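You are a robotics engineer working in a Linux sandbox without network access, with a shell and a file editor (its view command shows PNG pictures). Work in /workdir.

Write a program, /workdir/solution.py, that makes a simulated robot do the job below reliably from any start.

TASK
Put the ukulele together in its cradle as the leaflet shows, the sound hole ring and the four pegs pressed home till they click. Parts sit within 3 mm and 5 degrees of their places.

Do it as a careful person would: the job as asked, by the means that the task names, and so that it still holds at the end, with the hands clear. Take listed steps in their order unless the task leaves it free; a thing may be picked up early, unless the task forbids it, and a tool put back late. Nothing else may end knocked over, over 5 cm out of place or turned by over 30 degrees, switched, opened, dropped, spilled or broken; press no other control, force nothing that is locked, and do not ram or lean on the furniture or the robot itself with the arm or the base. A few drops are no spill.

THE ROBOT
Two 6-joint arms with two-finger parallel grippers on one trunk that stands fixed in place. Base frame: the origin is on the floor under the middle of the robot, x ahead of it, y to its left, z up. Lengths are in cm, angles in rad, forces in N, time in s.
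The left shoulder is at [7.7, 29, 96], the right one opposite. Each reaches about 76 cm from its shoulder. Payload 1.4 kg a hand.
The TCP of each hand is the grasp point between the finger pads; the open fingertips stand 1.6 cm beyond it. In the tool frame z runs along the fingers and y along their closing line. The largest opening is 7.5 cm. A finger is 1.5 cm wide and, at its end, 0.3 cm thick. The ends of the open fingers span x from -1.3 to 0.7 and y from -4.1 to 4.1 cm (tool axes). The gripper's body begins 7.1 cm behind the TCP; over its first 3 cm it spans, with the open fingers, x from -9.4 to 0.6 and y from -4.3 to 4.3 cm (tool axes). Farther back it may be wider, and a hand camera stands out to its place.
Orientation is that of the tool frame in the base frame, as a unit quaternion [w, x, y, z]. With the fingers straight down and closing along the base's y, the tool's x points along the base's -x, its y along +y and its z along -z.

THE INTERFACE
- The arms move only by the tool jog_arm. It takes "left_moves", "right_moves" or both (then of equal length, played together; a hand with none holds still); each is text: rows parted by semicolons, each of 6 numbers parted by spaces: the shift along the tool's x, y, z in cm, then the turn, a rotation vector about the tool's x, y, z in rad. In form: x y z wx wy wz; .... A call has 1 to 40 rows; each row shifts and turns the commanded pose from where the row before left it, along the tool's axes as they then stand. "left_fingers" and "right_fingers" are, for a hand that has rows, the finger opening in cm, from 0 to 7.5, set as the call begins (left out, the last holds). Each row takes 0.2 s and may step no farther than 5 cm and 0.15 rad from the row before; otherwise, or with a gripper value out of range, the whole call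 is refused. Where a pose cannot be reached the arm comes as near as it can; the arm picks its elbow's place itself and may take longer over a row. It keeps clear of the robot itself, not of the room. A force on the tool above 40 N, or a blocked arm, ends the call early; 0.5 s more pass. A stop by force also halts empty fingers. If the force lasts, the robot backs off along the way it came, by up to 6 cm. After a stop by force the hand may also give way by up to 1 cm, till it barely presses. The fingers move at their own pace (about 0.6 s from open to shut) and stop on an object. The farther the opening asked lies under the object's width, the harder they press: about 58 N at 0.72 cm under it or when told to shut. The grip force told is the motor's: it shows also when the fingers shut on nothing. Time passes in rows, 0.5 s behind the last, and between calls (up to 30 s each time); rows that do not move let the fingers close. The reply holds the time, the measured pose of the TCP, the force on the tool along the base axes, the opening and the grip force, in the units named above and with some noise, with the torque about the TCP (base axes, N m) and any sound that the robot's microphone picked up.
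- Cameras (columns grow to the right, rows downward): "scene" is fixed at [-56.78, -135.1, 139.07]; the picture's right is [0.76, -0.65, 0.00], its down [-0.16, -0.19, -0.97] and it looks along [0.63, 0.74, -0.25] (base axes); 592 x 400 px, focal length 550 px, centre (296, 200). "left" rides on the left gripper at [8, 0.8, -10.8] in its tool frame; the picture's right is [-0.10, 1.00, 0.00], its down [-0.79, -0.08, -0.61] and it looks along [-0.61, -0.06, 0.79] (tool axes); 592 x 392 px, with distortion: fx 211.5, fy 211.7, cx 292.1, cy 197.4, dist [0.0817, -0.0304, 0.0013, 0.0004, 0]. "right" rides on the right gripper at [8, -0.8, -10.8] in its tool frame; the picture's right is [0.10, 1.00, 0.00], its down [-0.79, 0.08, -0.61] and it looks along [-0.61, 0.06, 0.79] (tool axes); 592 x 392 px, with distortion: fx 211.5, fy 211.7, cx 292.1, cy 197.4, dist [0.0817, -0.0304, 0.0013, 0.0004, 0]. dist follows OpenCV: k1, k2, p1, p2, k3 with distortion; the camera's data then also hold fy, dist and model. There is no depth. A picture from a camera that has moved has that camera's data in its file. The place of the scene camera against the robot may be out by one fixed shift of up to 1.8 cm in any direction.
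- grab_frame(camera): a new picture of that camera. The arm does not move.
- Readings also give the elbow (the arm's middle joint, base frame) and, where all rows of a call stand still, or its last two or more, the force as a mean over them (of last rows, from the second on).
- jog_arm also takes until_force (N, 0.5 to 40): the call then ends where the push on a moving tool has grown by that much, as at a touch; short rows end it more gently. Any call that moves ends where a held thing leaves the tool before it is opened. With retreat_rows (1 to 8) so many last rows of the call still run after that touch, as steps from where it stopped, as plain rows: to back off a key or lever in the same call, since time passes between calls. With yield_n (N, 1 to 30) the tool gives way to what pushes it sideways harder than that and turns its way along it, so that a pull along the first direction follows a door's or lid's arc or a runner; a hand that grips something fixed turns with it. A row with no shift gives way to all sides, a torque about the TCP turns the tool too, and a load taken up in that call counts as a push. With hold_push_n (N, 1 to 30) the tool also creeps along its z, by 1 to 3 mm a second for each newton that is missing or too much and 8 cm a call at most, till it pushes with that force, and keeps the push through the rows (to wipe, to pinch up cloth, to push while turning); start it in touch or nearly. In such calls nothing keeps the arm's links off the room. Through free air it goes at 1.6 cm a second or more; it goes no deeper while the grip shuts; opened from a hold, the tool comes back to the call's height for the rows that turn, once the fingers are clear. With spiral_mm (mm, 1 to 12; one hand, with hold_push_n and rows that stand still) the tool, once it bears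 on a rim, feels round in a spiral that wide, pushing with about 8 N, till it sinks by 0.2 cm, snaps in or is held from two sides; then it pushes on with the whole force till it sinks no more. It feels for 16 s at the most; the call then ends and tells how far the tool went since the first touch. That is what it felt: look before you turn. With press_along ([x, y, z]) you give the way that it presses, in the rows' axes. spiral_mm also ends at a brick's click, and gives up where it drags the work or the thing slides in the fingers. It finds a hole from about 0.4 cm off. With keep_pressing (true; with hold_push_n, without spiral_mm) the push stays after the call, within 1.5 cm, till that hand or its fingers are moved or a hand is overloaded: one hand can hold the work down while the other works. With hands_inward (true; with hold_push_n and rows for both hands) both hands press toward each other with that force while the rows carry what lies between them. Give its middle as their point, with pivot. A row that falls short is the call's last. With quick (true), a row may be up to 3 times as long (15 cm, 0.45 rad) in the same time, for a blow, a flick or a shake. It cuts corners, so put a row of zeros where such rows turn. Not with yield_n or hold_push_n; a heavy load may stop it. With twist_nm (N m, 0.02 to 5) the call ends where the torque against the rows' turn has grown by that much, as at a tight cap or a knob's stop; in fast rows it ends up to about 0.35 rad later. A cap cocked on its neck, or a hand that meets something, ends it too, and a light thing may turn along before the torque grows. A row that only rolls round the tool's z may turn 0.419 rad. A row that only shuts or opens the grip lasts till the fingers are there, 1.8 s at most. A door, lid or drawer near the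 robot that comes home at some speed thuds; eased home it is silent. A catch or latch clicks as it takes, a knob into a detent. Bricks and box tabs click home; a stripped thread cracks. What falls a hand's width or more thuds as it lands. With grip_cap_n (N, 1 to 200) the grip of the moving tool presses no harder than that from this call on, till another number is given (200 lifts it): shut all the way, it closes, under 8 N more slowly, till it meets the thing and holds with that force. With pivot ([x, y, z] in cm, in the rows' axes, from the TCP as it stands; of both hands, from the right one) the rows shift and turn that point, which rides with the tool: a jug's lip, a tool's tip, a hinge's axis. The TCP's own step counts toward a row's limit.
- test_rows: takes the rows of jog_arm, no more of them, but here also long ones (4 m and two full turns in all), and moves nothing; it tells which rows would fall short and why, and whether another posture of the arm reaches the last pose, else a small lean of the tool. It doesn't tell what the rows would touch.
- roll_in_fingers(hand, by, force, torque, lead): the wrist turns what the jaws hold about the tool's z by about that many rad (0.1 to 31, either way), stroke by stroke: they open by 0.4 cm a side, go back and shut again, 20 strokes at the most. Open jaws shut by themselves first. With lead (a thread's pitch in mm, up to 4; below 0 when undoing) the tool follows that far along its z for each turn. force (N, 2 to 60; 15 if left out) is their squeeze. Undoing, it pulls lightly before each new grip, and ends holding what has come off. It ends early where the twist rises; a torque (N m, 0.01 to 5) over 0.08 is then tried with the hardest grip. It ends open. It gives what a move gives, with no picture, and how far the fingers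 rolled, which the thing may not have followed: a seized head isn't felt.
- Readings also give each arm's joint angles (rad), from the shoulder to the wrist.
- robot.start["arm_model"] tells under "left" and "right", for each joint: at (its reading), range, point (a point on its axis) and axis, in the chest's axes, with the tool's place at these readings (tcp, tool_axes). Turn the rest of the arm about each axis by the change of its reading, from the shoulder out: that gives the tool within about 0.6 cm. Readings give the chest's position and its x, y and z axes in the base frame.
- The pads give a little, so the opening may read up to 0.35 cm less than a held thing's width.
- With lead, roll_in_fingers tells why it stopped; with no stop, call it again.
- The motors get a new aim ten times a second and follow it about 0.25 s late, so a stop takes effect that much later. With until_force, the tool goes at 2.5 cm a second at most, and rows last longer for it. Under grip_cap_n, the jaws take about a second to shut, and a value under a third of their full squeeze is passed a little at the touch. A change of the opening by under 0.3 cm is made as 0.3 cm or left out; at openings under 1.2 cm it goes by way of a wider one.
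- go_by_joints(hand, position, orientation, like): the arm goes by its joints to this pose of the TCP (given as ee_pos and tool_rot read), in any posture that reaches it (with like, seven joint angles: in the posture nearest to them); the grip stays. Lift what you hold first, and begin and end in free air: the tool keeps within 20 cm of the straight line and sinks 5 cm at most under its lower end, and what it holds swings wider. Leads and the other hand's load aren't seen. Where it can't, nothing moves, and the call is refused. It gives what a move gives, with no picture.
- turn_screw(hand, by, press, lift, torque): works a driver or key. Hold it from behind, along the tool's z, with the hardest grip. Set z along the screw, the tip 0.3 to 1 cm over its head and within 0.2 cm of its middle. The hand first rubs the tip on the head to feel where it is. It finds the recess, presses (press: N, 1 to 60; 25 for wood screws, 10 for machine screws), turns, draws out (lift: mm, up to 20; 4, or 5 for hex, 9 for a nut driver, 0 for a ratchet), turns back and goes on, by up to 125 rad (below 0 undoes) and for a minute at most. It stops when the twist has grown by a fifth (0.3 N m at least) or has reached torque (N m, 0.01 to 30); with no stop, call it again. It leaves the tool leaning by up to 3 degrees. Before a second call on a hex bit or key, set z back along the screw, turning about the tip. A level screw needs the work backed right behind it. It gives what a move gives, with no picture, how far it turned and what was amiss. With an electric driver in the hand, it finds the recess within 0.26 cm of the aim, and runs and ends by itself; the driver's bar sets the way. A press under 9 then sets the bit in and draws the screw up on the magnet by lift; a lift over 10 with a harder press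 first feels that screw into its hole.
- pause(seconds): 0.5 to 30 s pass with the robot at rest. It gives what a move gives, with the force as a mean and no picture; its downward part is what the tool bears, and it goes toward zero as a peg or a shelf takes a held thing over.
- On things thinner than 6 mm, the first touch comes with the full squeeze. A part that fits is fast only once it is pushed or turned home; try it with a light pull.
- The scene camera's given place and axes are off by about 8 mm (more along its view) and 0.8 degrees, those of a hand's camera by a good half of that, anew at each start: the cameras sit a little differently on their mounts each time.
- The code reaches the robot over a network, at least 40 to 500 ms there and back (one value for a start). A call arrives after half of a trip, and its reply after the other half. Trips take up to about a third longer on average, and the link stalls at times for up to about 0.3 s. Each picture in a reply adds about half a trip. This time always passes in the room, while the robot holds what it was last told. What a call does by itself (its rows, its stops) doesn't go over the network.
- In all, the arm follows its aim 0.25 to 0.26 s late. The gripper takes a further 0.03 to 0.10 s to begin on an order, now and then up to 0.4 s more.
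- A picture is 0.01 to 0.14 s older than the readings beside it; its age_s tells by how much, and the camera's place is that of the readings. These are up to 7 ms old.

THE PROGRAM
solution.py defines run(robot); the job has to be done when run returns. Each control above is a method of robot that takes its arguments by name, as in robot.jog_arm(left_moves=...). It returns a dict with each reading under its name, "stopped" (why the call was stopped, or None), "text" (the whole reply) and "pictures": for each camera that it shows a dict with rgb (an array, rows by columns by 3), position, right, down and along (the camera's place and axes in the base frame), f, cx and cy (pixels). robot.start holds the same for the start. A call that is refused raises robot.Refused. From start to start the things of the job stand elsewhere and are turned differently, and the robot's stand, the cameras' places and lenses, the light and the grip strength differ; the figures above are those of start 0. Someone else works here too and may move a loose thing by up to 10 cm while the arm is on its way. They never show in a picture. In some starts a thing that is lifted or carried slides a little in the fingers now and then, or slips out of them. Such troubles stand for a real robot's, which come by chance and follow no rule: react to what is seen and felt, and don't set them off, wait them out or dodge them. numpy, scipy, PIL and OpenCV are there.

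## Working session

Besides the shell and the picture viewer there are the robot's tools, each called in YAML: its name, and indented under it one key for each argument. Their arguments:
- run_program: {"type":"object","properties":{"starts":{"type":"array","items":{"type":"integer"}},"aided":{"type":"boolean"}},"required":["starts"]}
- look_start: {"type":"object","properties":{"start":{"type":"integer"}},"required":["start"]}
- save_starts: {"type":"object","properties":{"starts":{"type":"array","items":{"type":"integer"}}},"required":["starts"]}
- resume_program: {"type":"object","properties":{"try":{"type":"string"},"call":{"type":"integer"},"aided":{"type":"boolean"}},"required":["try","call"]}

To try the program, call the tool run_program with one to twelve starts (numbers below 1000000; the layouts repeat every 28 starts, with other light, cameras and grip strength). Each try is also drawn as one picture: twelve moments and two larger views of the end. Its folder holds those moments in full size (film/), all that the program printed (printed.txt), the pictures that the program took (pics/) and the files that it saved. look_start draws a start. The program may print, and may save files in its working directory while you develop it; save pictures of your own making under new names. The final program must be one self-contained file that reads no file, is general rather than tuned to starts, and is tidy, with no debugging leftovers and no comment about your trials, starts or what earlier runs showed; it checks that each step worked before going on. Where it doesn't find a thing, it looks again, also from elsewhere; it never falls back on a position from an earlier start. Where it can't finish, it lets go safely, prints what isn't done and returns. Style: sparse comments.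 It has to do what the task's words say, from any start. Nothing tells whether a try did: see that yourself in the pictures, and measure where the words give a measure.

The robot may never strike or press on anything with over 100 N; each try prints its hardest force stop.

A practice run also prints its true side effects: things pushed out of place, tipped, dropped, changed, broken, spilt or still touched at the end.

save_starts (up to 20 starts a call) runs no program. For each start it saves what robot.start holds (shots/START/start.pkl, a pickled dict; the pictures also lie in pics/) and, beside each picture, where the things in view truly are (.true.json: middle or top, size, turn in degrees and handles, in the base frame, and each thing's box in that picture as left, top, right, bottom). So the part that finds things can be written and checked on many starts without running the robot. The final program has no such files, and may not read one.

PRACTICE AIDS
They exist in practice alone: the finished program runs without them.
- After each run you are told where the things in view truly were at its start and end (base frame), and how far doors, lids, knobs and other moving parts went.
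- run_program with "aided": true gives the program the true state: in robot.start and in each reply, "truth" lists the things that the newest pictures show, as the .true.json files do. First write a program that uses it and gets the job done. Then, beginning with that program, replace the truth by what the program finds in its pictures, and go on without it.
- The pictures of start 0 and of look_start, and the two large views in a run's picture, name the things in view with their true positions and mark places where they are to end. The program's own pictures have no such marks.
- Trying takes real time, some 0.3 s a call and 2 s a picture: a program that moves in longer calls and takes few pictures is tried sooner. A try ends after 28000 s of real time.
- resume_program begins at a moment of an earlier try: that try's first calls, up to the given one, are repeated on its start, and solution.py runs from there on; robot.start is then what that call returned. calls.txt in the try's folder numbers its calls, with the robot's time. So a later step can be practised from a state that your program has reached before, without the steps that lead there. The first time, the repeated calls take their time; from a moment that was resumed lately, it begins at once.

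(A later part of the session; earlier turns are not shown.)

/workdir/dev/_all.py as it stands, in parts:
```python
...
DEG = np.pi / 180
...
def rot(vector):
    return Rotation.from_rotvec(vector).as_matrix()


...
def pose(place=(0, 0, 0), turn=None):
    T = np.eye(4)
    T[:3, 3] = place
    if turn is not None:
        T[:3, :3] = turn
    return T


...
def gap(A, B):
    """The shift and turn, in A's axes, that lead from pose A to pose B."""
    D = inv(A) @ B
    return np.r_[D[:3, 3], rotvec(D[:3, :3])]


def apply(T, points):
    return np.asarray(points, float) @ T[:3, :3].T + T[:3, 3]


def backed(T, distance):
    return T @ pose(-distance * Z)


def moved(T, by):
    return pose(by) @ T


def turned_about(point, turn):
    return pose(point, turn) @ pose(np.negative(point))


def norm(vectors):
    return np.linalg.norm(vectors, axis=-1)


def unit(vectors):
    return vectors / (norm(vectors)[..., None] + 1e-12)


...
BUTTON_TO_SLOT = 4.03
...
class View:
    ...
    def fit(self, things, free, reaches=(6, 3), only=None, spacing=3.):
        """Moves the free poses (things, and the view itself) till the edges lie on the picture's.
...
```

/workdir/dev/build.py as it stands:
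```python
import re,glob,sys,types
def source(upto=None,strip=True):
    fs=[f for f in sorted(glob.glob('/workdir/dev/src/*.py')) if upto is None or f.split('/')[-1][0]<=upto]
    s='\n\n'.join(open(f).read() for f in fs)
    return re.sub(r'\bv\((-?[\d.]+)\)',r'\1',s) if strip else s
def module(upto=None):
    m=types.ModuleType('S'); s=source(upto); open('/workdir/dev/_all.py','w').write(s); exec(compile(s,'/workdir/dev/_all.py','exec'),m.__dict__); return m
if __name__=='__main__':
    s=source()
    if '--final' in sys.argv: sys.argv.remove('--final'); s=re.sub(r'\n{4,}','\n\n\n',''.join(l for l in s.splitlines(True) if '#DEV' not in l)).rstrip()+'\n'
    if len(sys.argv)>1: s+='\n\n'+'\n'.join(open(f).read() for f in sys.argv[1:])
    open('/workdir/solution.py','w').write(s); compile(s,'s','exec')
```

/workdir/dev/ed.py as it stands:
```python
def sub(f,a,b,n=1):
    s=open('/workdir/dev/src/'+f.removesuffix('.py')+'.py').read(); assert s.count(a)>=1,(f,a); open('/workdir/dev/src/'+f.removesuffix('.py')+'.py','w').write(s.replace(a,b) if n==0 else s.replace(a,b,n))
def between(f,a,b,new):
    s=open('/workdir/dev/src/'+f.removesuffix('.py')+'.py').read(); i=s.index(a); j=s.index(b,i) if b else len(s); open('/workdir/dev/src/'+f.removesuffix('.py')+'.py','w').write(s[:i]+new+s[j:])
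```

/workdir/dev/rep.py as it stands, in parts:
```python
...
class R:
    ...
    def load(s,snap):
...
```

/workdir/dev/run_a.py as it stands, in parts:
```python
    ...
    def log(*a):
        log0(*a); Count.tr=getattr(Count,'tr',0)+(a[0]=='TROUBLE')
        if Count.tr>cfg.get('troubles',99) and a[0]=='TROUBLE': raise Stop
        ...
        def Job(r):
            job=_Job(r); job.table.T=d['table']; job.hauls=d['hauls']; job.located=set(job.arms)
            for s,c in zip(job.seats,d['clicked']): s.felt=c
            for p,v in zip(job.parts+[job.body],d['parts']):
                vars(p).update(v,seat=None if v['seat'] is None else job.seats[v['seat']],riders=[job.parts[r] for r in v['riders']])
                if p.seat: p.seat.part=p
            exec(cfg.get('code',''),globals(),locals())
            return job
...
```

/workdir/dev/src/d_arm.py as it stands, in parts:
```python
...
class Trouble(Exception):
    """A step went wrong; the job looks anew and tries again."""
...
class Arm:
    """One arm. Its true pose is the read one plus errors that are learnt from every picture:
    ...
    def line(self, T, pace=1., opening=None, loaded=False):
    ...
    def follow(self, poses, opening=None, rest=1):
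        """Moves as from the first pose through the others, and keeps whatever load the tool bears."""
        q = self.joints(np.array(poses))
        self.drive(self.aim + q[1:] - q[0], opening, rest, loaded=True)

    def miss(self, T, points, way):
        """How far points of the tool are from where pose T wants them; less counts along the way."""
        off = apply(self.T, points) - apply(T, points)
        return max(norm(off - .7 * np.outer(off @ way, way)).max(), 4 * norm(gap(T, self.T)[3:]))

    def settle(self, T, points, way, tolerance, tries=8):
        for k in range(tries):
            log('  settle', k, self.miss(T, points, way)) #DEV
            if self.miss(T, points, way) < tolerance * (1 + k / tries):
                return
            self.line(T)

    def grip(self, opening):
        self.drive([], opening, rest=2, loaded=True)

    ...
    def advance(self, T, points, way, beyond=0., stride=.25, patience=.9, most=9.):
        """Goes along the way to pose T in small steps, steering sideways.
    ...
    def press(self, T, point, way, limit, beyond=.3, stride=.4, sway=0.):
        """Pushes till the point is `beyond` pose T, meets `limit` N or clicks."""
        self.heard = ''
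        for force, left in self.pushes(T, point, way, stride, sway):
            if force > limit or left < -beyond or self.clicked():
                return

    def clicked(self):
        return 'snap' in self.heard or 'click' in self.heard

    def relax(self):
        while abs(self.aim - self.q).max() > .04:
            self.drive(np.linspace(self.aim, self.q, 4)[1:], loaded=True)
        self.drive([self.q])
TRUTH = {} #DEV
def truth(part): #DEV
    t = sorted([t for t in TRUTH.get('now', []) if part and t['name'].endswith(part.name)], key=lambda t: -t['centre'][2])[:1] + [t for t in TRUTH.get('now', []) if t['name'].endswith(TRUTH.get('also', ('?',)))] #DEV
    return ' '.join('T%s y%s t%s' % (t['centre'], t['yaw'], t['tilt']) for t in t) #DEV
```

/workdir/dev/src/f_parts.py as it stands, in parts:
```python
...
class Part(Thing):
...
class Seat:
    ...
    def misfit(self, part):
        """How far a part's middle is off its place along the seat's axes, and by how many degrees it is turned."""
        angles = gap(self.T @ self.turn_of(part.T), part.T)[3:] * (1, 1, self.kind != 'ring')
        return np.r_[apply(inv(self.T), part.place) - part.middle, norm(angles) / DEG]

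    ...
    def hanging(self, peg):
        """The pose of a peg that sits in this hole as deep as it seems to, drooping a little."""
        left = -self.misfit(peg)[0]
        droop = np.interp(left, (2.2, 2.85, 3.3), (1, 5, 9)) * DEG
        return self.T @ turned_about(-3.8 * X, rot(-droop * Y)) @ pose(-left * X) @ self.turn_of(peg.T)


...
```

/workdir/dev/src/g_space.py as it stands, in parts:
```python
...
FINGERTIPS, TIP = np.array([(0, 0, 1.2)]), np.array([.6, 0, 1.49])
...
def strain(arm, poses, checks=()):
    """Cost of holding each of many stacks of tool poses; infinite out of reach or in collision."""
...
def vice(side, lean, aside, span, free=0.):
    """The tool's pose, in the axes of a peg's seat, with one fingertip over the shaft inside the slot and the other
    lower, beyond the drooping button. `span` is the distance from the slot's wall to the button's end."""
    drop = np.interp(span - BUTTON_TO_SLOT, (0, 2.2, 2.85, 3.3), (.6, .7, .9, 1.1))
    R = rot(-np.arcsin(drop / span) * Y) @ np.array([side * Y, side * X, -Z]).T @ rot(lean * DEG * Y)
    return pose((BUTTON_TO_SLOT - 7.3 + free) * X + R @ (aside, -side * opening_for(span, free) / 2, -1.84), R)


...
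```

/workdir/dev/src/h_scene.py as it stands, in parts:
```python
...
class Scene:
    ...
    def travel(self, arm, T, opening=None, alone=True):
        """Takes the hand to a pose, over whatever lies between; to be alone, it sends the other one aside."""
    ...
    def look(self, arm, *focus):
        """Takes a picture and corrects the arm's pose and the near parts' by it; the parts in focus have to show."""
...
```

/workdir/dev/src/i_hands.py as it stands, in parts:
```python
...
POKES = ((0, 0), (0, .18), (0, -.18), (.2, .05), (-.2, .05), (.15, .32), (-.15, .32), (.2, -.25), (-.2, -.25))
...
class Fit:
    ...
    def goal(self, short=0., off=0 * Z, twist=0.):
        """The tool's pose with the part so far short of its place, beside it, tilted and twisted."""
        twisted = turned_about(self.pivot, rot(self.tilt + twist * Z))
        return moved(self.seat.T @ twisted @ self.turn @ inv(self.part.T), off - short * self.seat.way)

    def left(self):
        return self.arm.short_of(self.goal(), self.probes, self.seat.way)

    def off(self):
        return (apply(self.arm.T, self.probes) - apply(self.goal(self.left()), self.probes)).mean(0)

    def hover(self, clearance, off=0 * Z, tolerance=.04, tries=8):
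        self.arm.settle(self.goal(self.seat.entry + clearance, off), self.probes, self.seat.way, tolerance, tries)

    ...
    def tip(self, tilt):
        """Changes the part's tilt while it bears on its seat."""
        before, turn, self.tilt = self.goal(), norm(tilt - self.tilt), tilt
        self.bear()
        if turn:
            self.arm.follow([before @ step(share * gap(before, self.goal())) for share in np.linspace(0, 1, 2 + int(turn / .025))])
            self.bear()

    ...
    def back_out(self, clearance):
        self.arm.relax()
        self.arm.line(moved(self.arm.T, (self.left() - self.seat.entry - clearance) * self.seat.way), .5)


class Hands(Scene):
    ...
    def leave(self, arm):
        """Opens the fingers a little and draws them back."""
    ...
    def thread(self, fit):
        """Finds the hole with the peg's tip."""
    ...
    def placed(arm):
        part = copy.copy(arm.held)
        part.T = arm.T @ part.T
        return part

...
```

```bash
cd /workdir/dev; awk '/^ROUTE peg 0.00/{f=1} f{print}' /workdir/runs/043_start12/log.txt | sed 's/  */ /g; s/\[ /[/g; s/, /,/g; s/T\[48.5,-25.[01],78.7\] y-95.0 t0//' | cut -c1-165 | head -90
```

```text
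ROUTE peg 0.00 right lean/tilt [0.00 0.00] [-6.43 0.00 1.20] [-4.01 -33.41 4.21] True
travel right (np.int64(4),0,0) [-7.74 -33.54 10.43]
look right 0.85 [0.06 -0.01 -0.07 -0.04 0.22 -0.03] body 0.85 144 neck 0.75 227 peg 0.93 60 peg 0.99 71 peg 0.91 65 peg 0.97 53
 snap 34
look right 0.86 [-0.07 -0.02 -0.03 -0.00 -0.04 -0.12] body 0.85 119 neck 0.79 197 peg 0.98 64 peg 0.98 77 peg 0.86 69 peg 0.98 51
 snap 35
 settle 0 0.26
 settle 1 0.07
 adv 1.66 0 0.00 [-0.02 0.06 -0.00] [-7.32 -33.47 5.38] [-0.03 -0.25 0.03] 
 adv 1.14 0.45 -0.07 [0.06 0.05 0.01] [-7.16 -33.47 4.88] [-0.01 -0.09 -0.15] 
 adv 0.77 0.45 0.01 [-0.01 0.06 -0.00] [-7.17 -33.47 4.50] [-0.01 -0.19 -0.03] 
 adv 0.32 0.45 0.01 [-0.12 0.05 -0.02] [-7.22 -33.47 4.04] [-0.01 0.16 -0.02] 
 adv 0.00 0.32 0.02 [-0.11 0.01 -0.02] [-7.16 -33.51 3.73] [-0.02 0.24 0.07] 
 settle 0 0.17
 settle 1 0.16
 settle 2 0.13
 settle 3 0.17
 settle 4 0.25
 settle 5 0.04
gripped peg 1.90 1.81 [-0.04 -0.02 0.00 -0.01 -0.04 -0.14]
look right 0.85 [-0.01 0.03 0.04 -0.04 -0.02 0.16] body 0.86 95 neck 0.75 220 peg 0.98 72 peg 0.98 90 peg 0.34 56 peg 0.98 54
 held [0.00 0.03 0.01 0.01 -0.03 0.20] [-4.29 -33.38 4.13] [8.63 0.08] T[43.2,-31.5,79.2] y-96.0 t96 T[48.5,-25.0,78.6] y-95.0 t0
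 refit peg 0.75 0.47 0.97
 snap 36
look right 0.81 [-0.02 -0.01 0.06 0.02 -0.10 -0.10] body 0.92 118 neck 0.59 194 peg 0.91 67 peg 0.96 80 peg 0.79 58 peg 0.95 46
 held [-0.01 -0.02 -0.01 -0.02 0.04 -0.15] [-5.89 -33.30 4.76] [7.62 0.53] T[41.7,-31.2,79.2] y-96.0 t96 T[47.4,-25.0,78.7] y-99.0 t0
 snap 37
 settle 0 0.89
 settle 1 0.50
 settle 2 0.18
 settle 3 0.10
look right 0.88 [-0.01 -0.03 -0.03 0.13 -0.06 0.06] body 0.91 103 neck 0.83 133 peg 0.91 61 peg 0.97 71 peg 0.81 63 peg 0.97 29
 held [0.02 -0.01 -0.02 -0.01 0.17 -0.16] [-8.06 -33.10 4.57] [0.05 0.04] T[39.4,-30.7,79.0] y-99.0 t89 T[47.5,-25.0,78.7] y-99.0 t0
 snap 38
 settle 0 0.12
 settle 1 0.10
 settle 2 0.04
 adv 3.44 0 0.00 [-0.00 -0.01 0.03] [-4.11 -33.16 4.65] [0.01 -0.04 0.03] T[39.8,-30.7,79.1] y-98.0 t89 T[47.5,-25.0,78.7] y-99.0 t0
 adv 3.28 0.25 0.10 [-0.00 -0.02 -0.08] [-3.96 -33.17 4.54] [0.13 0.06 -0.08] T[39.9,-30.7,79.0] y-98.0 t89 T[47.5,-25.0,78.7] y-99.0 t0
 adv 2.92 0.25 -0.01 [-0.00 -0.03 0.07] [-3.60 -33.18 4.69] [-0.05 -0.04 0.06] T[40.3,-30.8,79.2] y-98.0 t89 T[47.5,-25.0,78.7] y-99.0 t0
 adv 2.74 0.25 0.05 [-0.00 -0.00 -0.03] [-3.41 -33.17 4.59] [-0.04 -0.00 -0.00] T[40.4,-30.8,79.1] y-98.0 t89 T[47.5,-25.0,78.7] y-99.0 t0
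 adv 2.69 0.25 0.25 [-0.00 -0.01 -0.06] [-3.36 -33.17 4.55] [-0.04 0.45 0.04] T[40.5,-30.8,79.1] y-98.0 t88 T[47.5,-25.0,78.7] y-99.0 t0
 adv 2.26 0.50 0.07 [-0.00 -0.03 -0.09] [-2.93 -33.21 4.52] [0.14 -0.05 0.04] T[40.9,-30.8,79.0] y-98.0 t89 T[47.8,-25.0,78.7] y-97.0 t0
 adv 2.25 0.25 0.31 [-0.00 -0.02 -0.01] [-2.92 -33.19 4.61] [0.06 0.15 0.07] T[40.9,-30.9,79.1] y-98.0 t89 T[47.8,-25.0,78.7] y-97.0 t0
 adv 2.02 0.50 0.33 [0.00 0.01 0.00] [-2.69 -33.17 4.62] [-0.13 0.03 -0.07] T[41.2,-30.9,79.1] y-98.0 t89 T[48.0,-25.0,78.7] y-97.0 t0
 adv 1.84 0.25 0.40 [-0.00 -0.07 0.03] [-2.51 -33.26 4.65] [-0.05 0.11 0.06] T[41.3,-30.9,79.1] y-98.0 t89 T[48.1,-25.0,78.7] y-96.0 t0
 adv 1.61 0.25 0.42 [-0.00 -0.05 0.06] [-2.28 -33.24 4.68] [-0.05 0.06 0.06] T[41.5,-30.9,79.2] y-98.0 t89 T[48.2,-25.1,78.7] y-96.0 t0
 adv 1.52 0.25 0.59 [-0.00 -0.04 -0.02] [-2.19 -33.23 4.60] [-0.03 0.35 0.06] T[41.6,-31.0,79.1] y-98.0 t88 T[48.3,-25.1,78.7] y-96.0 t0
 adv 1.42 0.50 0.73 [-0.00 -0.03 -0.18] [-2.09 -33.23 4.43] [0.12 0.60 -0.16] T[41.7,-31.0,79.0] y-98.0 t88 T[48.3,-25.1,78.7] y-95.0 t0
 adv 1.36 0.25 0.92 [0.00 0.02 -0.10] [-2.03 -33.18 4.51] [0.19 0.57 0.18] T[41.8,-31.0,79.0] y-99.0 t88 T[48.4,-25.1,78.7] y-95.0 t0
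 adv 1.32 0.50 1.14 [0.00 0.06 -0.07] [-1.99 -33.14 4.54] [0.08 0.54 -0.26] T[41.8,-31.0,79.0] y-98.0 t88 T[48.4,-25.1,78.7] y-95.0 t0
 adv 1.28 0.75 1.34 [0.00 0.03 -0.08] [-1.95 -33.17 4.53] [-0.20 0.48 -0.19] T[41.8,-31.0,79.0] y-98.0 t88 T[48.4,-25.1,78.7] y-95.0 t0
 adv 1.18 0.25 1.49 [-0.00 -0.02 -0.06] [-1.85 -33.22 4.55] [-0.01 0.42 -0.03] T[41.9,-31.0,79.1] y-98.0 t88 
 adv 1.15 0.50 1.71 [-0.00 -0.02 -0.06] [-1.82 -33.22 4.55] [0.02 0.77 -0.03] T[41.9,-31.0,79.1] y-98.0 t88 
look right 0.90 [-0.01 0.02 -0.01 -0.09 -0.06 -0.03] body 0.88 83 neck 0.91 158 peg 0.96 71 peg 0.99 78 peg 0.88 61 peg 1.00 45
 held [0.02 -0.01 -0.02 -0.03 0.13 -0.15] [-5.85 -33.37 4.37] [-2.13 0.19] T[41.6,-31.2,78.8] y-98.0 t87 
 snap 39
insert peg 0 0 5.07 [0.00 -0.14 -0.47] [-5.06 0.09 -0.36 4.01] T[41.6,-31.2,78.8] y-98.0 t87 
 settle 0 0.44
 settle 1 0.16
 settle 2 0.13
look right 0.90 [0.02 0.04 -0.02 -0.08 0.11 0.07] body 0.89 110 neck 0.87 127 peg 0.97 66 peg 1.00 78 peg 0.79 63 peg 0.98 54
 held [0.02 -0.01 -0.04 -0.02 0.21 -0.04] [-6.83 -33.51 4.62] [-1.01 -0.23] T[40.6,-31.3,79.1] y-95.0 t88 
 snap 40
 settle 0 0.34
 settle 1 0.16
 settle 2 0.10
 settle 3 0.15
 settle 4 0.11
 settle 5 0.06
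 adv 3.55 0 0.00 [0.00 -0.05 -0.04] [-2.89 -33.40 4.84] [0.06 0.07 0.10] T[40.9,-31.3,79.3] y-95.0 t89 
 adv 3.53 0.25 0.23 [-0.00 -0.02 -0.33] [-2.87 -33.37 4.55] [-0.00 0.48 -0.14] T[40.9,-31.3,79.1] y-95.0 t89 
 adv 3.32 0.50 0.27 [-0.00 0.04 -0.12] [-2.67 -33.31 4.76] [-0.17 0.33 -0.01] T[41.1,-31.3,79.3] y-95.0 t89 
 adv 3.28 0.25 0.47 [-0.00 -0.00 -0.13] [-2.62 -33.35 4.75] [-0.02 0.24 -0.02] T[41.1,-31.3,79.3] y-95.0 t89 
 adv 2.79 0.50 0.24 [0.00 -0.08 0.08] [-2.13 -33.41 4.95] [0.23 -0.15 0.27] T[41.6,-31.4,79.4] y-95.0 t89 
 adv 2.65 0.25 0.35 [-0.00 0.03 0.02] [-1.99 -33.29 4.89] [-0.07 -0.18 -0.12] T[41.8,-31.3,79.4] y-95.0 t89 
 adv 2.55 0.25 0.50 [-0.00 0.03 -0.07] [-1.89 -33.29 4.80] [-0.03 0.37 -0.13] T[41.8,-31.3,79.3] y-95.0 t89 
 adv 2.53 0.50 0.73 [-0.00 0.02 -0.09] [-1.87 -33.30 4.79] [-0.05 0.49 0.11] T[41.8,-31.3,79.3] y-95.0 t88 
 adv 2.51 0.25 0.96 [-0.00 0.02 -0.10] [-1.85 -33.30 4.78] [-0.01 0.74 -0.01] T[41.9,-31.3,79.3] y-95.0 t88 
 adv 2.48 0.50 1.18 [-0.00 -0.01 -0.12] [-1.82 -33.33 4.76] [0.07 0.78 0.01] T[41.9,-31.3,79.3] y-95.0 t88 
 adv 2.46 0.75 1.41 [-0.00 -0.01 -0.10] [-1.80 -33.33 4.77] [0.07 0.70 0.01] T[41.9,-31.3,79.3] y-95.0 t88 
look right 0.90 [-0.02 -0.04 -0.01 -0.02 -0.05 -0.04] body 0.92 99 neck 0.86 141 peg 0.97 70 peg 0.97 84 peg 0.75 67 peg 0.98 55
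 held [0.01 -0.00 -0.03 -0.00 0.18 -0.02] [-6.06 -33.48 4.42] [-2.24 -0.16] T[41.3,-31.3,78.9] y-95.0 t87 
 snap 41
insert peg 0 0.18 5.30 [-0.00 -0.01 -0.41] [-5.30 -0.01 -0.28 1.96] T[41.3,-31.3,78.9] y-95.0 t87 
 settle 0 0.33
 settle 1 0.06
look right 0.89 [0.06 -0.02 0.07 0.08 0.13 0.04] body 0.90 111 neck 0.86 130 peg 0.94 68 peg 0.99 79 peg 0.84 65 peg 0.99 55
 held [0.01 -0.00 -0.05 -0.01 0.29 -0.00] [-6.65 -33.53 4.65] [-0.61 -0.09] T[40.8,-31.3,79.2] y-95.0 t89 
 snap 42
```

```bash
cd /workdir/dev; export PYTHONPATH=.:$PYTHONPATH; cat src/c_vision.py | sed -n 60,193p; python mont.py /tmp/m.jpg 2 0.8 /workdir/runs/043_start12/o036.jpg /workdir/runs/043_start12/o038.jpg
```

```text
        p = apply(self.frame(thing), thing.shape.points)
        return norm(p[(p[:, 2] > 1) & self.within(p[:, :2] / np.maximum(p[:, 2:], 1))]).min(initial=999)

    def pixels(self, u):
        k1, k2, p1, p2, k3 = self.dist
        x, y = u[..., 0], u[..., 1]
        r = np.minimum(x * x + y * y, 3.2)
        bent = np.stack([x * k + 2 * p1 * x * y + p2 * (r + 2 * x * x), y * k + p1 * (r + 2 * y * y) + 2 * p2 * x * y], -1)
        return bent * self.f + self.centre

    def within(self, u, margin=3):
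        p = self.pixels(u)
        return ((p > margin) & (p < np.array(self.rgb.shape[1::-1]) - 1 - margin)).all(-1)

    def colours(self, u):
        return cv2.remap(self.rgb, self.pixels(u).astype(np.float32), None, cv2.INTER_CUBIC, borderMode=cv2.BORDER_REPLICATE)

    def cast(self, things, u):
        """Depth, thing number, material and expected colour along rays of the camera."""
        rays = np.c_[u, np.ones(len(u))]
        depth, owner = np.full(len(u), np.inf), np.full(len(u), -1)
        material, upward = np.full(len(u), ROOM), np.ones(len(u))
        up = (self.T @ self.mount)[2, :3]
        for k, thing in enumerate(things):
            F = self.frame(thing)
            d, face = thing.shape.cast(inv(F)[:3, 3], rays @ F[:3, :3])
            hit = d < depth
            depth[hit], owner[hit], material[hit] = d[hit], k, thing.shape.materials[face[hit]]
            upward[hit] = thing.shape.normals[face[hit]] @ F[:3, :3].T @ up
        return depth, owner, material, COLOURS[material] * (.56 + .44 * np.maximum(upward, -.3))[:, None]

    def outline(self, things, spacing=3., only=None, fine=True):
        """Points on the edges that should show, with the step in colour expected across each."""
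        found = []
        for k, thing in enumerate(things):
            if thing.mute or (only is not None and thing not in only):
                continue
            F, edges = self.frame(thing), thing.shape.edges
            facing = (edges[:, 2:] * (inv(F)[:3, 3] - edges[:, :1])).sum(2) > 0
            index = np.flatnonzero(np.where(thing.shape.sharp, facing.any(1), facing[:, 0] != facing[:, 1])[:None if fine else thing.shape.bold])
            a, b = apply(F, edges[index, 0]), apply(F, edges[index, 1])
            pieces = np.ceil(norm(b - a) / 2).astype(int)
            e = np.repeat(np.arange(len(a)), pieces)
            start = (np.arange(len(e)) - np.repeat(np.cumsum(pieces) - pieces, pieces)) / pieces[e]
            p = a[e] + start[:, None] * (b - a)[e]
            q = p + (b - a)[e] / pieces[e, None]
            length = norm(p[:, :2] / np.maximum(p[:, 2:], 1) - q[:, :2] / np.maximum(q[:, 2:], 1)) * self.f[0]
            length *= (np.minimum(p[:, 2], q[:, 2]) > 2) & (norm(p[:, :2] + q[:, :2]) < 1.9 * (p[:, 2] + q[:, 2]))
            total = np.r_[0, np.cumsum(length)]
            at = np.arange(spacing / 2, total[-1], spacing * (2 if norm(thing.shape.high - thing.shape.low) > 60 else 1))
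            i = np.searchsorted(total, at) - 1
            share = start[i] + (at - total[i]) / length[i] / pieces[e[i]]
            e = e[i]
            found.append(np.c_[np.full(len(e), k), index[e], share, a[e] + share[:, None] * (b - a)[e], (b - a)[e]])
        found = np.concatenate(found) if found else np.zeros((0, 9))
        found = found[self.within(found[:, 3:5] / found[:, 5:6])]
        owner, point, along = found[:, 0].astype(int), found[:, 3:6], found[:, 6:]
        u = point[:, :2] / point[:, 2:]
        across = unit((along[:, :2] - u * along[:, 2:])[:, ::-1] * (1, -1))
        offset = across * .15 / self.f[0]
        depth, hit, material, colour = (v.reshape(2, len(u), *v.shape[1:]) for v in self.cast(things, np.r_[u - offset, u + offset]))
        change, ahead = colour[1] - colour[0], point[:, 2] - depth
        keep = (ahead.max(0) < .02 * point[:, 2]) & ((hit == owner) & (ahead > -.04 * point[:, 2])).any(0) & (norm(change) > 24)
        trust = np.where(material[0] == material[1], .4, 1.) * np.where((material == ROOM).any(0), .4, 1.)
        return dict(owner=owner[keep], edge=found[keep, 1].astype(int), share=found[keep, 2], point=point[keep], u=u[keep],
                    across=across[keep], change=change[keep], trust=trust[keep])

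    def profiles(self, line, reach):
        """How well the picture shows the expected step, at half pixels across each edge point."""
        s = np.arange(-reach - 1, reach + 1.25, .5)
        u = line['u'][:, None] + s[:, None] * line['across'][:, None] / self.f[0]
        side = line['across'][:, None, ::-1] * (1, -1) * .8 / self.f[0]
        colour = (self.colours(u - side) + self.colours(u) + self.colours(u + side)) / 3
        slope = (colour[:, 4:] - colour[:, :-4]) / 2
        size = norm(line['change'])[:, None]
        alike = np.maximum((slope * line['change'][:, None]).sum(2) / size, 0)
        return s[2:-2], alike / size * 6 * (alike / (norm(slope) + 1e-6)) ** 2 * self.within(u[:, 2:-2], 1)

    def matches(self, line, reach):
        """Offsets and strengths of the likeliest places of each edge point."""
        s, response = self.profiles(line, reach)
        before, here, after = response[:, :-2], response[:, 1:-1], response[:, 2:]
        peak = (here > before) & (here >= after) & (here > .15)
        place = s[1:-1] + .25 * (before - after) / np.minimum(before - 2 * here + after, -1e-6)
        best = np.argsort(-here * peak, 1)[:, :4]
        strength = np.minimum(np.take_along_axis(here * peak, best, 1), 1.2) ** 1.5
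        return np.where(strength > 0, np.take_along_axis(place, best, 1), 0), strength

    def slopes(self, things, line, point, free):
        """Pixels across each edge point for a unit of each free pose's shift and turn."""
        u = point[:, :2] / point[:, 2:]
        g = np.c_[line['across'], -(line['across'] * u).sum(1)] * self.f[0] / point[:, 2:]
        riding = np.array([t.riding for t in things])[line['owner']]
        blocks = []
        for body in free:
            F = inv(self.mount) if body is self else self.frame(body)
            local = g @ F[:3, :3]
            acts = -1. * ~riding if body is self else np.array([t in body.group() for t in things])[line['owner']]
            blocks.append(np.c_[local, np.cross(apply(inv(F), point), local)] * acts[:, None])
        return np.concatenate(blocks, 1)

    def fit(self, things, free, reaches=(6, 3), only=None, spacing=3.):
        """Moves the free poses (things, and the view itself) till the edges lie on the picture's.

        Returns for each thing the share of its edge points that the picture bears out, and their number.
        """
        prior = [body.T for body in free]
        firmness = np.zeros((6 * len(free), 6 * len(free)))
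        for k, body in enumerate(free):
            firmness[6 * k:6 * k + 6, 6 * k:6 * k + 6] = np.linalg.inv(body.cov)
        for reach in reaches:
            line = self.outline(things, spacing * (1.6 if reach > 8 else 1), only, reach < 4)
            if len(line['u']) < 6:
                return {thing: (0., 0) for thing in things}
            place, strength = self.matches(line, reach)
            J = self.slopes(things, line, line['point'], free)
            off = np.concatenate([gap(T, body.T) for T, body in zip(prior, free)])
            d = np.zeros(len(off))
            for width in np.r_[np.geomspace(reach / 2, max(reach / 8, .7), 6), max(reach / 8, .7)]:
                rest = place - (J @ d)[:, None]
                w = strength * np.exp(-.5 * (rest / width) ** 2)
                w *= line['trust'][:, None] / (w.sum(1, keepdims=True) + .25) / (1 + width ** 2 / 2)
                H = (J.T * w.sum(1)) @ J + firmness
                d = np.linalg.solve(H, J.T @ (w * place).sum(1) - firmness @ off)
            for k, body in enumerate(free):
                body.move_to(body.T @ step(d[6 * k:6 * k + 6]))
        cov = np.linalg.inv(H)
        for k, body in enumerate(free):
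            body.cov = cov[6 * k:6 * k + 6, 6 * k:6 * k + 6]
        met = ((abs(place - (J @ d)[:, None]) < 1.2) & (strength > .12)).any(1) * line['trust']
        count = np.bincount(line['owner'], line['trust'], len(things))
        share = np.bincount(line['owner'], met, len(things)) / np.maximum(count, 1e-6)
        return dict(zip(things, zip(share, count)))
```

View /tmp/m.jpg

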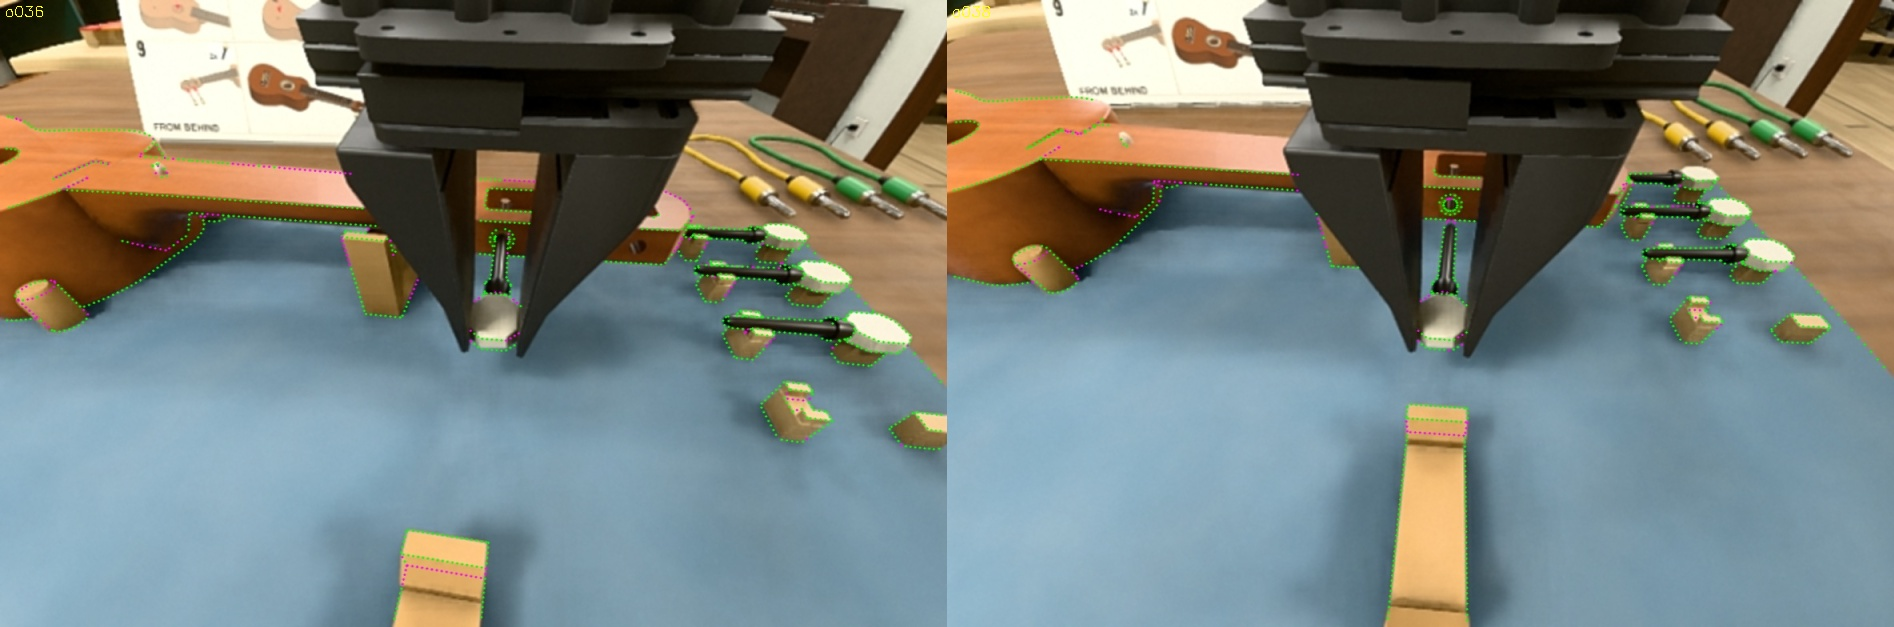

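```bash
cd /workdir/dev; export PYTHONPATH=.:$PYTHONPATH; cat > /tmp/e2.py <<'E'
from ed import sub, between
between('g_space', 'def vice(', 'def plan_haul', '''def vice(side, lean, aside, span, free, opening, height=.58):
    """The tool's pose, in the axes of a peg's seat, with one fingertip `free` beyond the drooping button and the other
    at a height over the shaft, in the slot of the head. `span` is the distance from the slot's wall to the button's end."""
    low = np.interp(span - BUTTON_TO_SLOT, (2.2, 2.9, 3.4), (.25, .62, 1))
    slope = np.arcsin((height / np.cos(lean * DEG) + low) / opening)
    R = rot(-slope * Y) @ np.array([side * Y, side * X, -Z]).T @ rot(lean * DEG * Y)
    return pose((BUTTON_TO_SLOT - 7.3 - span - free, 0, -low) + R @ (aside, side * opening / 2, -1.55), R)


''')
sub('i_hands', '''# How far from home a peg is: in its hole, fit to go between the fingers, and where it starts to bind.
THREADED, SQUEEZABLE, BINDING = 3.5, 3.38, 3.12
''', '''THREADED, BINDING = 3.55, 3.12  # how far from home a peg is where it stays in its hole, and where it needs force
''')
between('i_hands', '    def thread(self, fit):', '    @staticmethod\n    def placed', '''    def thread(self, fit):
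        """Finds the hole with the peg's tip. Where the tip meets the head, that tells how far it is from the camera."""
        arm, part, seat = fit.arm, fit.part, fit.seat
        self.look(arm, part, self.neck)
        for y, z in POKES:
            fit.hover(1.5, tolerance=.1, tries=4)
            self.look(arm, part, self.neck)
            fit.hover(1.3, y * Y + z * Z, .07)
            arm.exit = -(seat.entry + 1) * seat.way
            fit.advance(seat.entry - 2.2, y * Y + z * Z, patience=.6, most=1.6)
            stopped = fit.left()
            arm.relax()
            recoil = fit.left() - stopped
            self.look(arm, part, self.neck)
            log('insert peg', y, z, fit.left(), recoil, fit.off(), seat.misfit(self.placed(arm)), truth(part)) #DEV
            if fit.left() < THREADED and seat.holds(self.placed(arm)):
                return
            ray, short = unit(part.T[:3, 3] - arm.mount[:3, 3]), fit.left() - recoil - seat.entry
            if ray @ part.T[:3, 0] > .5 and abs(short) < .8:
                part.T = moved(part.T, (short - np.clip(short, -.25, .12)) * ray / (ray @ part.T[:3, 0]))
            fit.back_out(1.5)
        raise Trouble('the peg does not go in')

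    def start_peg(self, fit, started):
        """Works the held peg in as far as it goes lightly; its tip circles in the hole to get past catches."""
        arm, part, seat = fit.arm, fit.part, fit.seat
        if not started:
            self.travel(arm, fit.goal(seat.entry + 2))
            self.thread(fit)
        arm.exit = None
        for sway in (1.5, 2.5, 3.5):
            if fit.left() < BINDING:
                return
            arm.line(fit.goal(fit.left(), fit.off() * Y))
            arm.press(fit.goal(1.8, fit.off() * Y), apply(part.T, -6.3 * X), seat.way, 2.6, 0, .5, sway * DEG)
            arm.relax()
            self.look(arm, part, self.neck)
            log('wobble', sway, fit.left(), fit.off(), truth(part)) #DEV

    def plan_squeeze(self, part, seat, span):
        holds = list(itertools.product((1, -1), np.arange(-45, 46, 7.5), (0, .3, -.3)))
        span = min(span, 6.7)
        poses, space, options = np.array([seat.T @ vice(*hold, span, 0, span + .8) for hold in holds]), self.space(part), []
        for arm in self.arms:
            cost = strain(arm, [poses, backed(poses, 4)], [(space, poses, span + .8)])
            cost += [((abs(lean) - 20) / 30) ** 2 + 2 * abs(aside) for _, lean, aside in holds] + self.random.uniform(0, .3, len(holds))
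            options.append((cost.min(), arm, holds[cost.argmin()]))
        cost, arm, hold = min(options, key=lambda option: option[0])
        log('SQUEEZE', cost, arm.name, np.array(hold), span) #DEV
        if np.isinf(cost):
            raise Trouble('the peg cannot be pressed home')
        return arm, hold

    def squeeze_peg(self, part, seat):
        """Presses a started peg home between the fingers: first one goes behind its button, then the other into the slot of the head."""
        measure = lambda: BUTTON_TO_SLOT - seat.misfit(part)[0]
        arm, hold = self.plan_squeeze(part, seat, measure())
        tool, opening = lambda *sizes: seat.T @ vice(*hold, *sizes), min(measure() + .8, 7.5)
        self.travel(arm, backed(tool(measure(), .6, opening, 1.3), 2.5), opening)
        self.look(arm, part, self.neck)
        arm.line(backed(tool(measure(), .6, opening, 1.3), .7))
        self.look(arm, part, self.neck)
        log('SQUEEZE at', seat.misfit(part), truth(part)) #DEV
        span, tips = min(measure(), BUTTON_TO_SLOT + 2.96), np.outer((-1, 1), opening / 2 * Y) + FINGERTIPS
        free = min(.15 * (opening - span) / .6, .3)
        arm.exit, arm.heard = -3.5 * arm.T[:3, 2], ''
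        arm.settle(tool(measure(), .6, opening, 1.3), tips, 0 * Z, .2, 3)
        arm.settle(tool(span, free, opening, 1.2), tips, 0 * Z, .1, 6)
        for height in (.58, .72, .84):
            T = tool(span, free, opening, height)
            arm.settle(T, tips, 0 * Z, .08)
            log('  squeeze0', height, apply(arm.T, tips) - apply(T, tips), truth(part)) #DEV
            if arm.miss(T, tips, 0 * Z) > .3:
                raise Trouble('the finger does not go into the slot')
            arm.grip(span - .1)
            if arm.opening < 7.16:
                break
            arm.grip(opening)  # the fingers had the peg by its two ends
        closed = lambda width: tool(width, 0, width + .13)
        self.close_in(arm, closed, span)
        seat.felt = arm.clicked()
        log('PEG', seat.felt, truth(part)) #DEV
        part.T = moved(part.T, np.clip(measure() - arm.opening - .1, 0, max(measure() - BUTTON_TO_SLOT, 0)) * seat.way)
        part.T = seat.hanging(part)
        self.leave(arm)
        return arm

    @staticmethod
    def close_in(arm, closed, width):
        """Shuts the fingers step by step till the peg clicks, while the one in the slot keeps its place; rocks where it sticks."""
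        stuck = 0
        while not arm.clicked() and stuck < 4 and arm.opening > BUTTON_TO_SLOT - .5:
            before, onward = arm.opening, np.clip(arm.opening - .3, BUTTON_TO_SLOT, width)
            rocks = [turned_about(FINGERTIPS[0], rot(1.5 * DEG * rot(a * np.pi / 4 * Y) @ X)) for a in range(9 * (stuck > 0))]
            arm.follow([closed(width), *(closed(onward) @ rock for rock in rocks), closed(onward)], before - .5, 2)
            width, stuck = onward, stuck + 1 if arm.opening > before - .1 else 0
            log('  squeeze', arm.opening, arm.force, stuck, gap(closed(arm.opening), arm.T) * (1, 1, 1, 57, 57, 57), truth(Part('peg'))) #DEV

''')
sub('d_arm', "        self.opening = reply[self.name + '_opening']\n", "        self.opening = reply[self.name + '_opening']\n        self.force = reply[self.name + '_finger_force'] #DEV\n")
sub('j_job', "seat.misfit(part)[0] > -SQUEEZABLE)", "seat.misfit(part)[0] > -THREADED)")
sub('j_job', "(seat.presses < 2 or part is self.neck)", "seat.presses < dict(neck=np.inf, peg=4).get(seat.kind, 2)")
sub('j_job', "Presses or centres a part that has started into its seat, twice at most; else moves it.", "Presses or centres a part that has started into its seat, a few times at most; else moves it.")
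sub('h_scene', "share = share * min(seen / count, 1) - norm(gap(T, part.T)[3:]) / (80 * DEG)", "share = share * min(seen / count, 1) - norm(gap(T, part.T)[3:]) / (80 * DEG) - norm(part.place - apply(T, part.middle)) / 6")
# truth of the part nearest to the neck's head for pegs
sub('d_arm', "key=lambda t: -t['centre'][2])[:1]", "key=lambda t: -(t['centre'][2] > 78) * 100 - abs(t['centre'][0] - next((n['centre'][0] for n in TRUTH['now'] if n['name'].endswith('neck')), 0)) if part.name == 'peg' else -t['centre'][2])[:1]")
E
python /tmp/e2.py && python build.py run_a.py && cat > /tmp/t2.py <<'E'
import pickle,numpy as np,build
S=build.module()
np.set_printoptions(precision=2,suppress=True,linewidth=200)
for args in [(7.0,.6,7.5,1.3),(6.99,.13,7.5,1.2),(6.99,.13,7.5,.58),(6.9,0,7.03),(6.2,0,6.33),(4.03,0,4.16),(5,.2,5.8,.58)]:
    for hold in [(1,0,0),(-1,22.5,0)]:
        T=S.vice(*hold,*args); o=args[2]
        tips=S.apply(T,np.array([(0,-o/2,1.55),(0,o/2,1.55)]))-(-3.27,0,0)
        print(args,hold,tips.ravel(),np.degrees(np.arcsin(T[2,1])).round(1))
for run,k in (('043_start21',4),('043_start12',4),('043_start21',6)):
    ck=pickle.load(open('/workdir/runs/%s/ck%d.pkl'%(run,k),'rb'))
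    S.Arm.__init__=lambda s,r,n:vars(s).update(ck['arms'][n=='right'],robot=r,held=None)
    job=S.Job(None)
    for p,v in zip(job.parts+[job.body],ck['parts']): vars(p).update(v,seat=None,riders=[])
    S.log=lambda *a:print(*a)
    pegs=[p for p in job.parts if p.name=='peg']
    for seat,peg in list(zip(job.seats[6:],pegs)):
        peg.T=seat.T@S.pose(-3*S.X); job.plan_squeeze(peg,seat,7.1); peg.T=seat.T
E
python /tmp/t2.py
```

```text
(7.0, 0.6, 7.5, 1.3) (1, 0, 0) [-7.6   0.   -0.67 -0.36  0.    1.3 ] 15.3
(7.0, 0.6, 7.5, 1.3) (-1, 22.5, 0) [-0.39  0.    1.41 -7.6   0.   -0.67] -16.1
(6.99, 0.13, 7.5, 1.2) (1, 0, 0) [-7.12  0.   -0.67  0.14  0.    1.2 ] 14.4
(6.99, 0.13, 7.5, 1.2) (-1, 22.5, 0) [ 0.12  0.    1.3  -7.12  0.   -0.67] -15.2
(6.99, 0.13, 7.5, 0.58) (1, 0, 0) [-7.12  0.   -0.67  0.28  0.    0.58] 9.6
(6.99, 0.13, 7.5, 0.58) (-1, 22.5, 0) [ 0.27  0.    0.63 -7.12  0.   -0.67] -9.9
(6.9, 0, 7.03) (1, 0, 0) [-6.9   0.   -0.6   0.03  0.    0.58] 9.7
(6.9, 0, 7.03) (-1, 22.5, 0) [ 0.02  0.    0.63 -6.9   0.   -0.6 ] -10.1
(6.2, 0, 6.33) (1, 0, 0) [-6.2   0.   -0.25  0.08  0.    0.58] 7.5
(6.2, 0, 6.33) (-1, 22.5, 0) [ 0.07  0.    0.63 -6.2   0.   -0.25] -8.0
(4.03, 0, 4.16) (1, 0, 0) [-4.03  0.   -0.25  0.05  0.    0.58] 11.5
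(4.03, 0, 4.16) (-1, 22.5, 0) [ 0.04  0.    0.63 -4.03  0.   -0.25] -12.2
(5, 0.2, 5.8, 0.58) (1, 0, 0) [-5.2   0.   -0.25  0.54  0.    0.58] 8.2
(5, 0.2, 5.8, 0.58) (-1, 22.5, 0) [ 0.53  0.    0.63 -5.2   0.   -0.25] -8.7
SQUEEZE 0.4232643244676415 right [ 1. 30.  0.] 6.7
SQUEEZE 0.40363046186639395 right [ 1.  22.5  0. ] 6.7
SQUEEZE 0.5178954567772027 right [-1. 15.  0.] 6.7
SQUEEZE 1.1151681720871067 right [-1.  22.5  0.3] 6.7
SQUEEZE 0.4232643244676415 right [ 1. 30.  0.] 6.7
SQUEEZE 0.40363046186639395 right [ 1.  22.5  0. ] 6.7
SQUEEZE 0.8323594341361682 right [  1. -15.   0.] 6.7
SQUEEZE 0.778973233424846 right [ 1. 15.  0.] 6.7
SQUEEZE 0.41427700488005104 right [ -1. -15.   0.] 6.7
SQUEEZE 0.40363046186639395 right [ 1.  22.5  0. ] 6.7
SQUEEZE 0.5196204517654935 right [-1. 15.  0.] 6.7
SQUEEZE 1.1311286571481713 right [-1.  22.5  0.3] 6.7
```

```bash
cd /workdir/dev; export PYTHONPATH=.:$PYTHONPATH; python - <<'E'
from ed import sub
sub('i_hands',"free = min(.15 * (opening - span) / .6, .3)","free = (opening - span - .35) / 2")
E
python build.py run_a.py; echo "{'all':dict(also=('neck',),troubles=2,skip=('fretboard','nut','ring','bridge','saddle'),stop=5)}" > cfg.txt
```

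```text
(no output)
```

run_program:
  starts: [21,12]
  aided: true

```text
start 21: the program ran to its end; ended at 488 s after 360 calls; force stops 0; side effects: none; picture: runs/044_start21/film.png
truly, at the start (base frame, cm): ukulele neck middle [41.5, -14.2, 77.2], turned -90.0 degrees; ukulele fretboard middle [40.0, 30.0, 76.0], turned -90.0 degrees; ebony string nut middle [54.5, 38.5, 76.2], turned -90.0 degrees; ukulele bridge middle [48.7, -0.6, 75.4], turned 37.0 degrees; bridge saddle middle [60.5, 36.3, 75.4], turned -70.0 degrees; sound hole ring middle [55.4, 44.5, 75.3], turned -60.0 degrees; friction peg middle [51.3, -30.0, 76.5], turned 0.0 degrees; friction peg middle [55.5, -30.0, 76.5], turned 0.0 degrees; friction peg middle [59.7, -30.0, 76.5], turned 0.0 degrees; friction peg middle [63.9, -30.0, 76.5], turned 0.0 degrees; yellow patch plug middle [60.5, -44.4, 74.7], turned -90.0 degrees; green patch plug middle [60.5, -48.6, 74.7], turned -90.0 degrees; yellow patch plug middle [60.5, -40.2, 74.7], turned -90.0 degrees; green patch plug middle [60.5, -52.8, 74.7], turned -90.0 degrees; blue patch plug middle [60.5, 48.2, 74.7], turned -90.0 degrees; blue patch plug middle [60.5, 52.4, 74.7], turned -90.0 degrees
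truly, at the end (base frame, cm): ukulele neck middle [49.1, -9.5, 78.7], turned -95.0 degrees; ukulele fretboard middle [34.4, 30.1, 76.0], turned -95.0 degrees; ukulele bridge middle [40.6, -1.0, 75.4], turned 32.0 degrees; sound hole ring middle [55.4, 44.3, 75.2], turned -62.0 degrees; friction peg middle [46.8, -16.2, 79.6], turned -95.0 degrees; friction peg middle [46.4, -20.3, 79.5], turned -95.0 degrees; friction peg middle [52.9, -18.7, 79.3], turned 86.0 degrees; friction peg middle [53.4, -31.5, 76.5], turned -4.0 degrees; yellow patch plug middle [60.5, -40.2, 74.7], turned -90.0 degrees; ukulele work board middle [43.7, 3.3, 76.9], turned -95.0 degrees; yellow patch plug middle [60.5, -44.4, 74.7], turned -90.0 degrees; yellow pedal lead middle [71.4, -42.3, 74.3]; green patch plug middle [60.5, -48.6, 74.7], turned -90.0 degrees; green patch plug middle [60.5, -52.8, 74.7], turned -90.0 degrees; ukulele body middle [51.3, 16.6, 78.0], turned -94.0 degrees; ukulele kit leaflet middle [83.4, 5.3, 87.3], turned -83.0 degrees

start 12: the program ran to its end; ended at 509 s after 389 calls; force stops 0; side effects: none; picture: runs/044_start12/film.png
truly, at the start (base frame, cm): ukulele neck middle [41.5, -29.2, 77.2], turned -90.0 degrees; ukulele fretboard middle [40.0, 15.0, 76.0], turned -90.0 degrees; ebony string nut middle [54.5, 23.5, 76.2], turned -90.0 degrees; ukulele bridge middle [52.6, -17.1, 75.4], turned -99.0 degrees; bridge saddle middle [63.0, 26.3, 75.4], turned -54.0 degrees; sound hole ring middle [47.0, 23.5, 75.4], turned -90.0 degrees; friction peg middle [51.3, -45.0, 76.5], turned 0.0 degrees; friction peg middle [55.5, -45.0, 76.5], turned 0.0 degrees; friction peg middle [59.7, -45.0, 76.5], turned 0.0 degrees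; friction peg middle [63.9, -45.0, 76.5], turned 0.0 degrees; ukulele work board middle [51.5, -11.0, 76.9], turned -90.0 degrees; red patch plug middle [60.5, 41.6, 74.7], turned -90.0 degrees; blue patch plug middle [60.5, 37.4, 74.7], turned -90.0 degrees; red patch plug middle [60.5, 45.8, 74.7], turned -90.0 degrees; blue patch plug middle [60.5, 33.2, 74.7], turned -90.0 degrees; ukulele body middle [58.0, 3.0, 78.0], turned -90.0 degrees
truly, at the end (base frame, cm): ukulele neck middle [48.9, -24.6, 78.7], turned -96.0 degrees; ukulele fretboard middle [34.9, 15.3, 76.0], turned -96.0 degrees; ebony string nut middle [50.1, 22.3, 76.2], turned -96.0 degrees; bridge saddle middle [58.8, 24.3, 75.4], turned -59.0 degrees; sound hole ring middle [42.6, 23.1, 75.4], turned -96.0 degrees; friction peg middle [46.5, -31.2, 79.6], turned -96.0 degrees; friction peg middle [46.0, -35.4, 79.6], turned -96.0 degrees; friction peg middle [52.5, -33.9, 79.3], turned 85.0 degrees; friction peg middle [52.9, -46.7, 76.5], turned -4.0 degrees; yellow patch plug middle [60.5, -55.2, 74.7], turned -90.0 degrees; ukulele work board middle [43.7, -11.7, 76.9], turned -96.0 degrees; yellow patch plug middle [60.5, -59.4, 74.7], turned -90.0 degrees; yellow pedal lead middle [71.4, -57.3, 74.3]; green patch plug middle [60.5, -63.6, 74.7], turned -90.0 degrees; ukulele kit leaflet middle [83.2, -14.3, 87.3], turned -87.0 degrees; green patch plug middle [60.5, -67.8, 74.7], turned -90.0 degrees
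```

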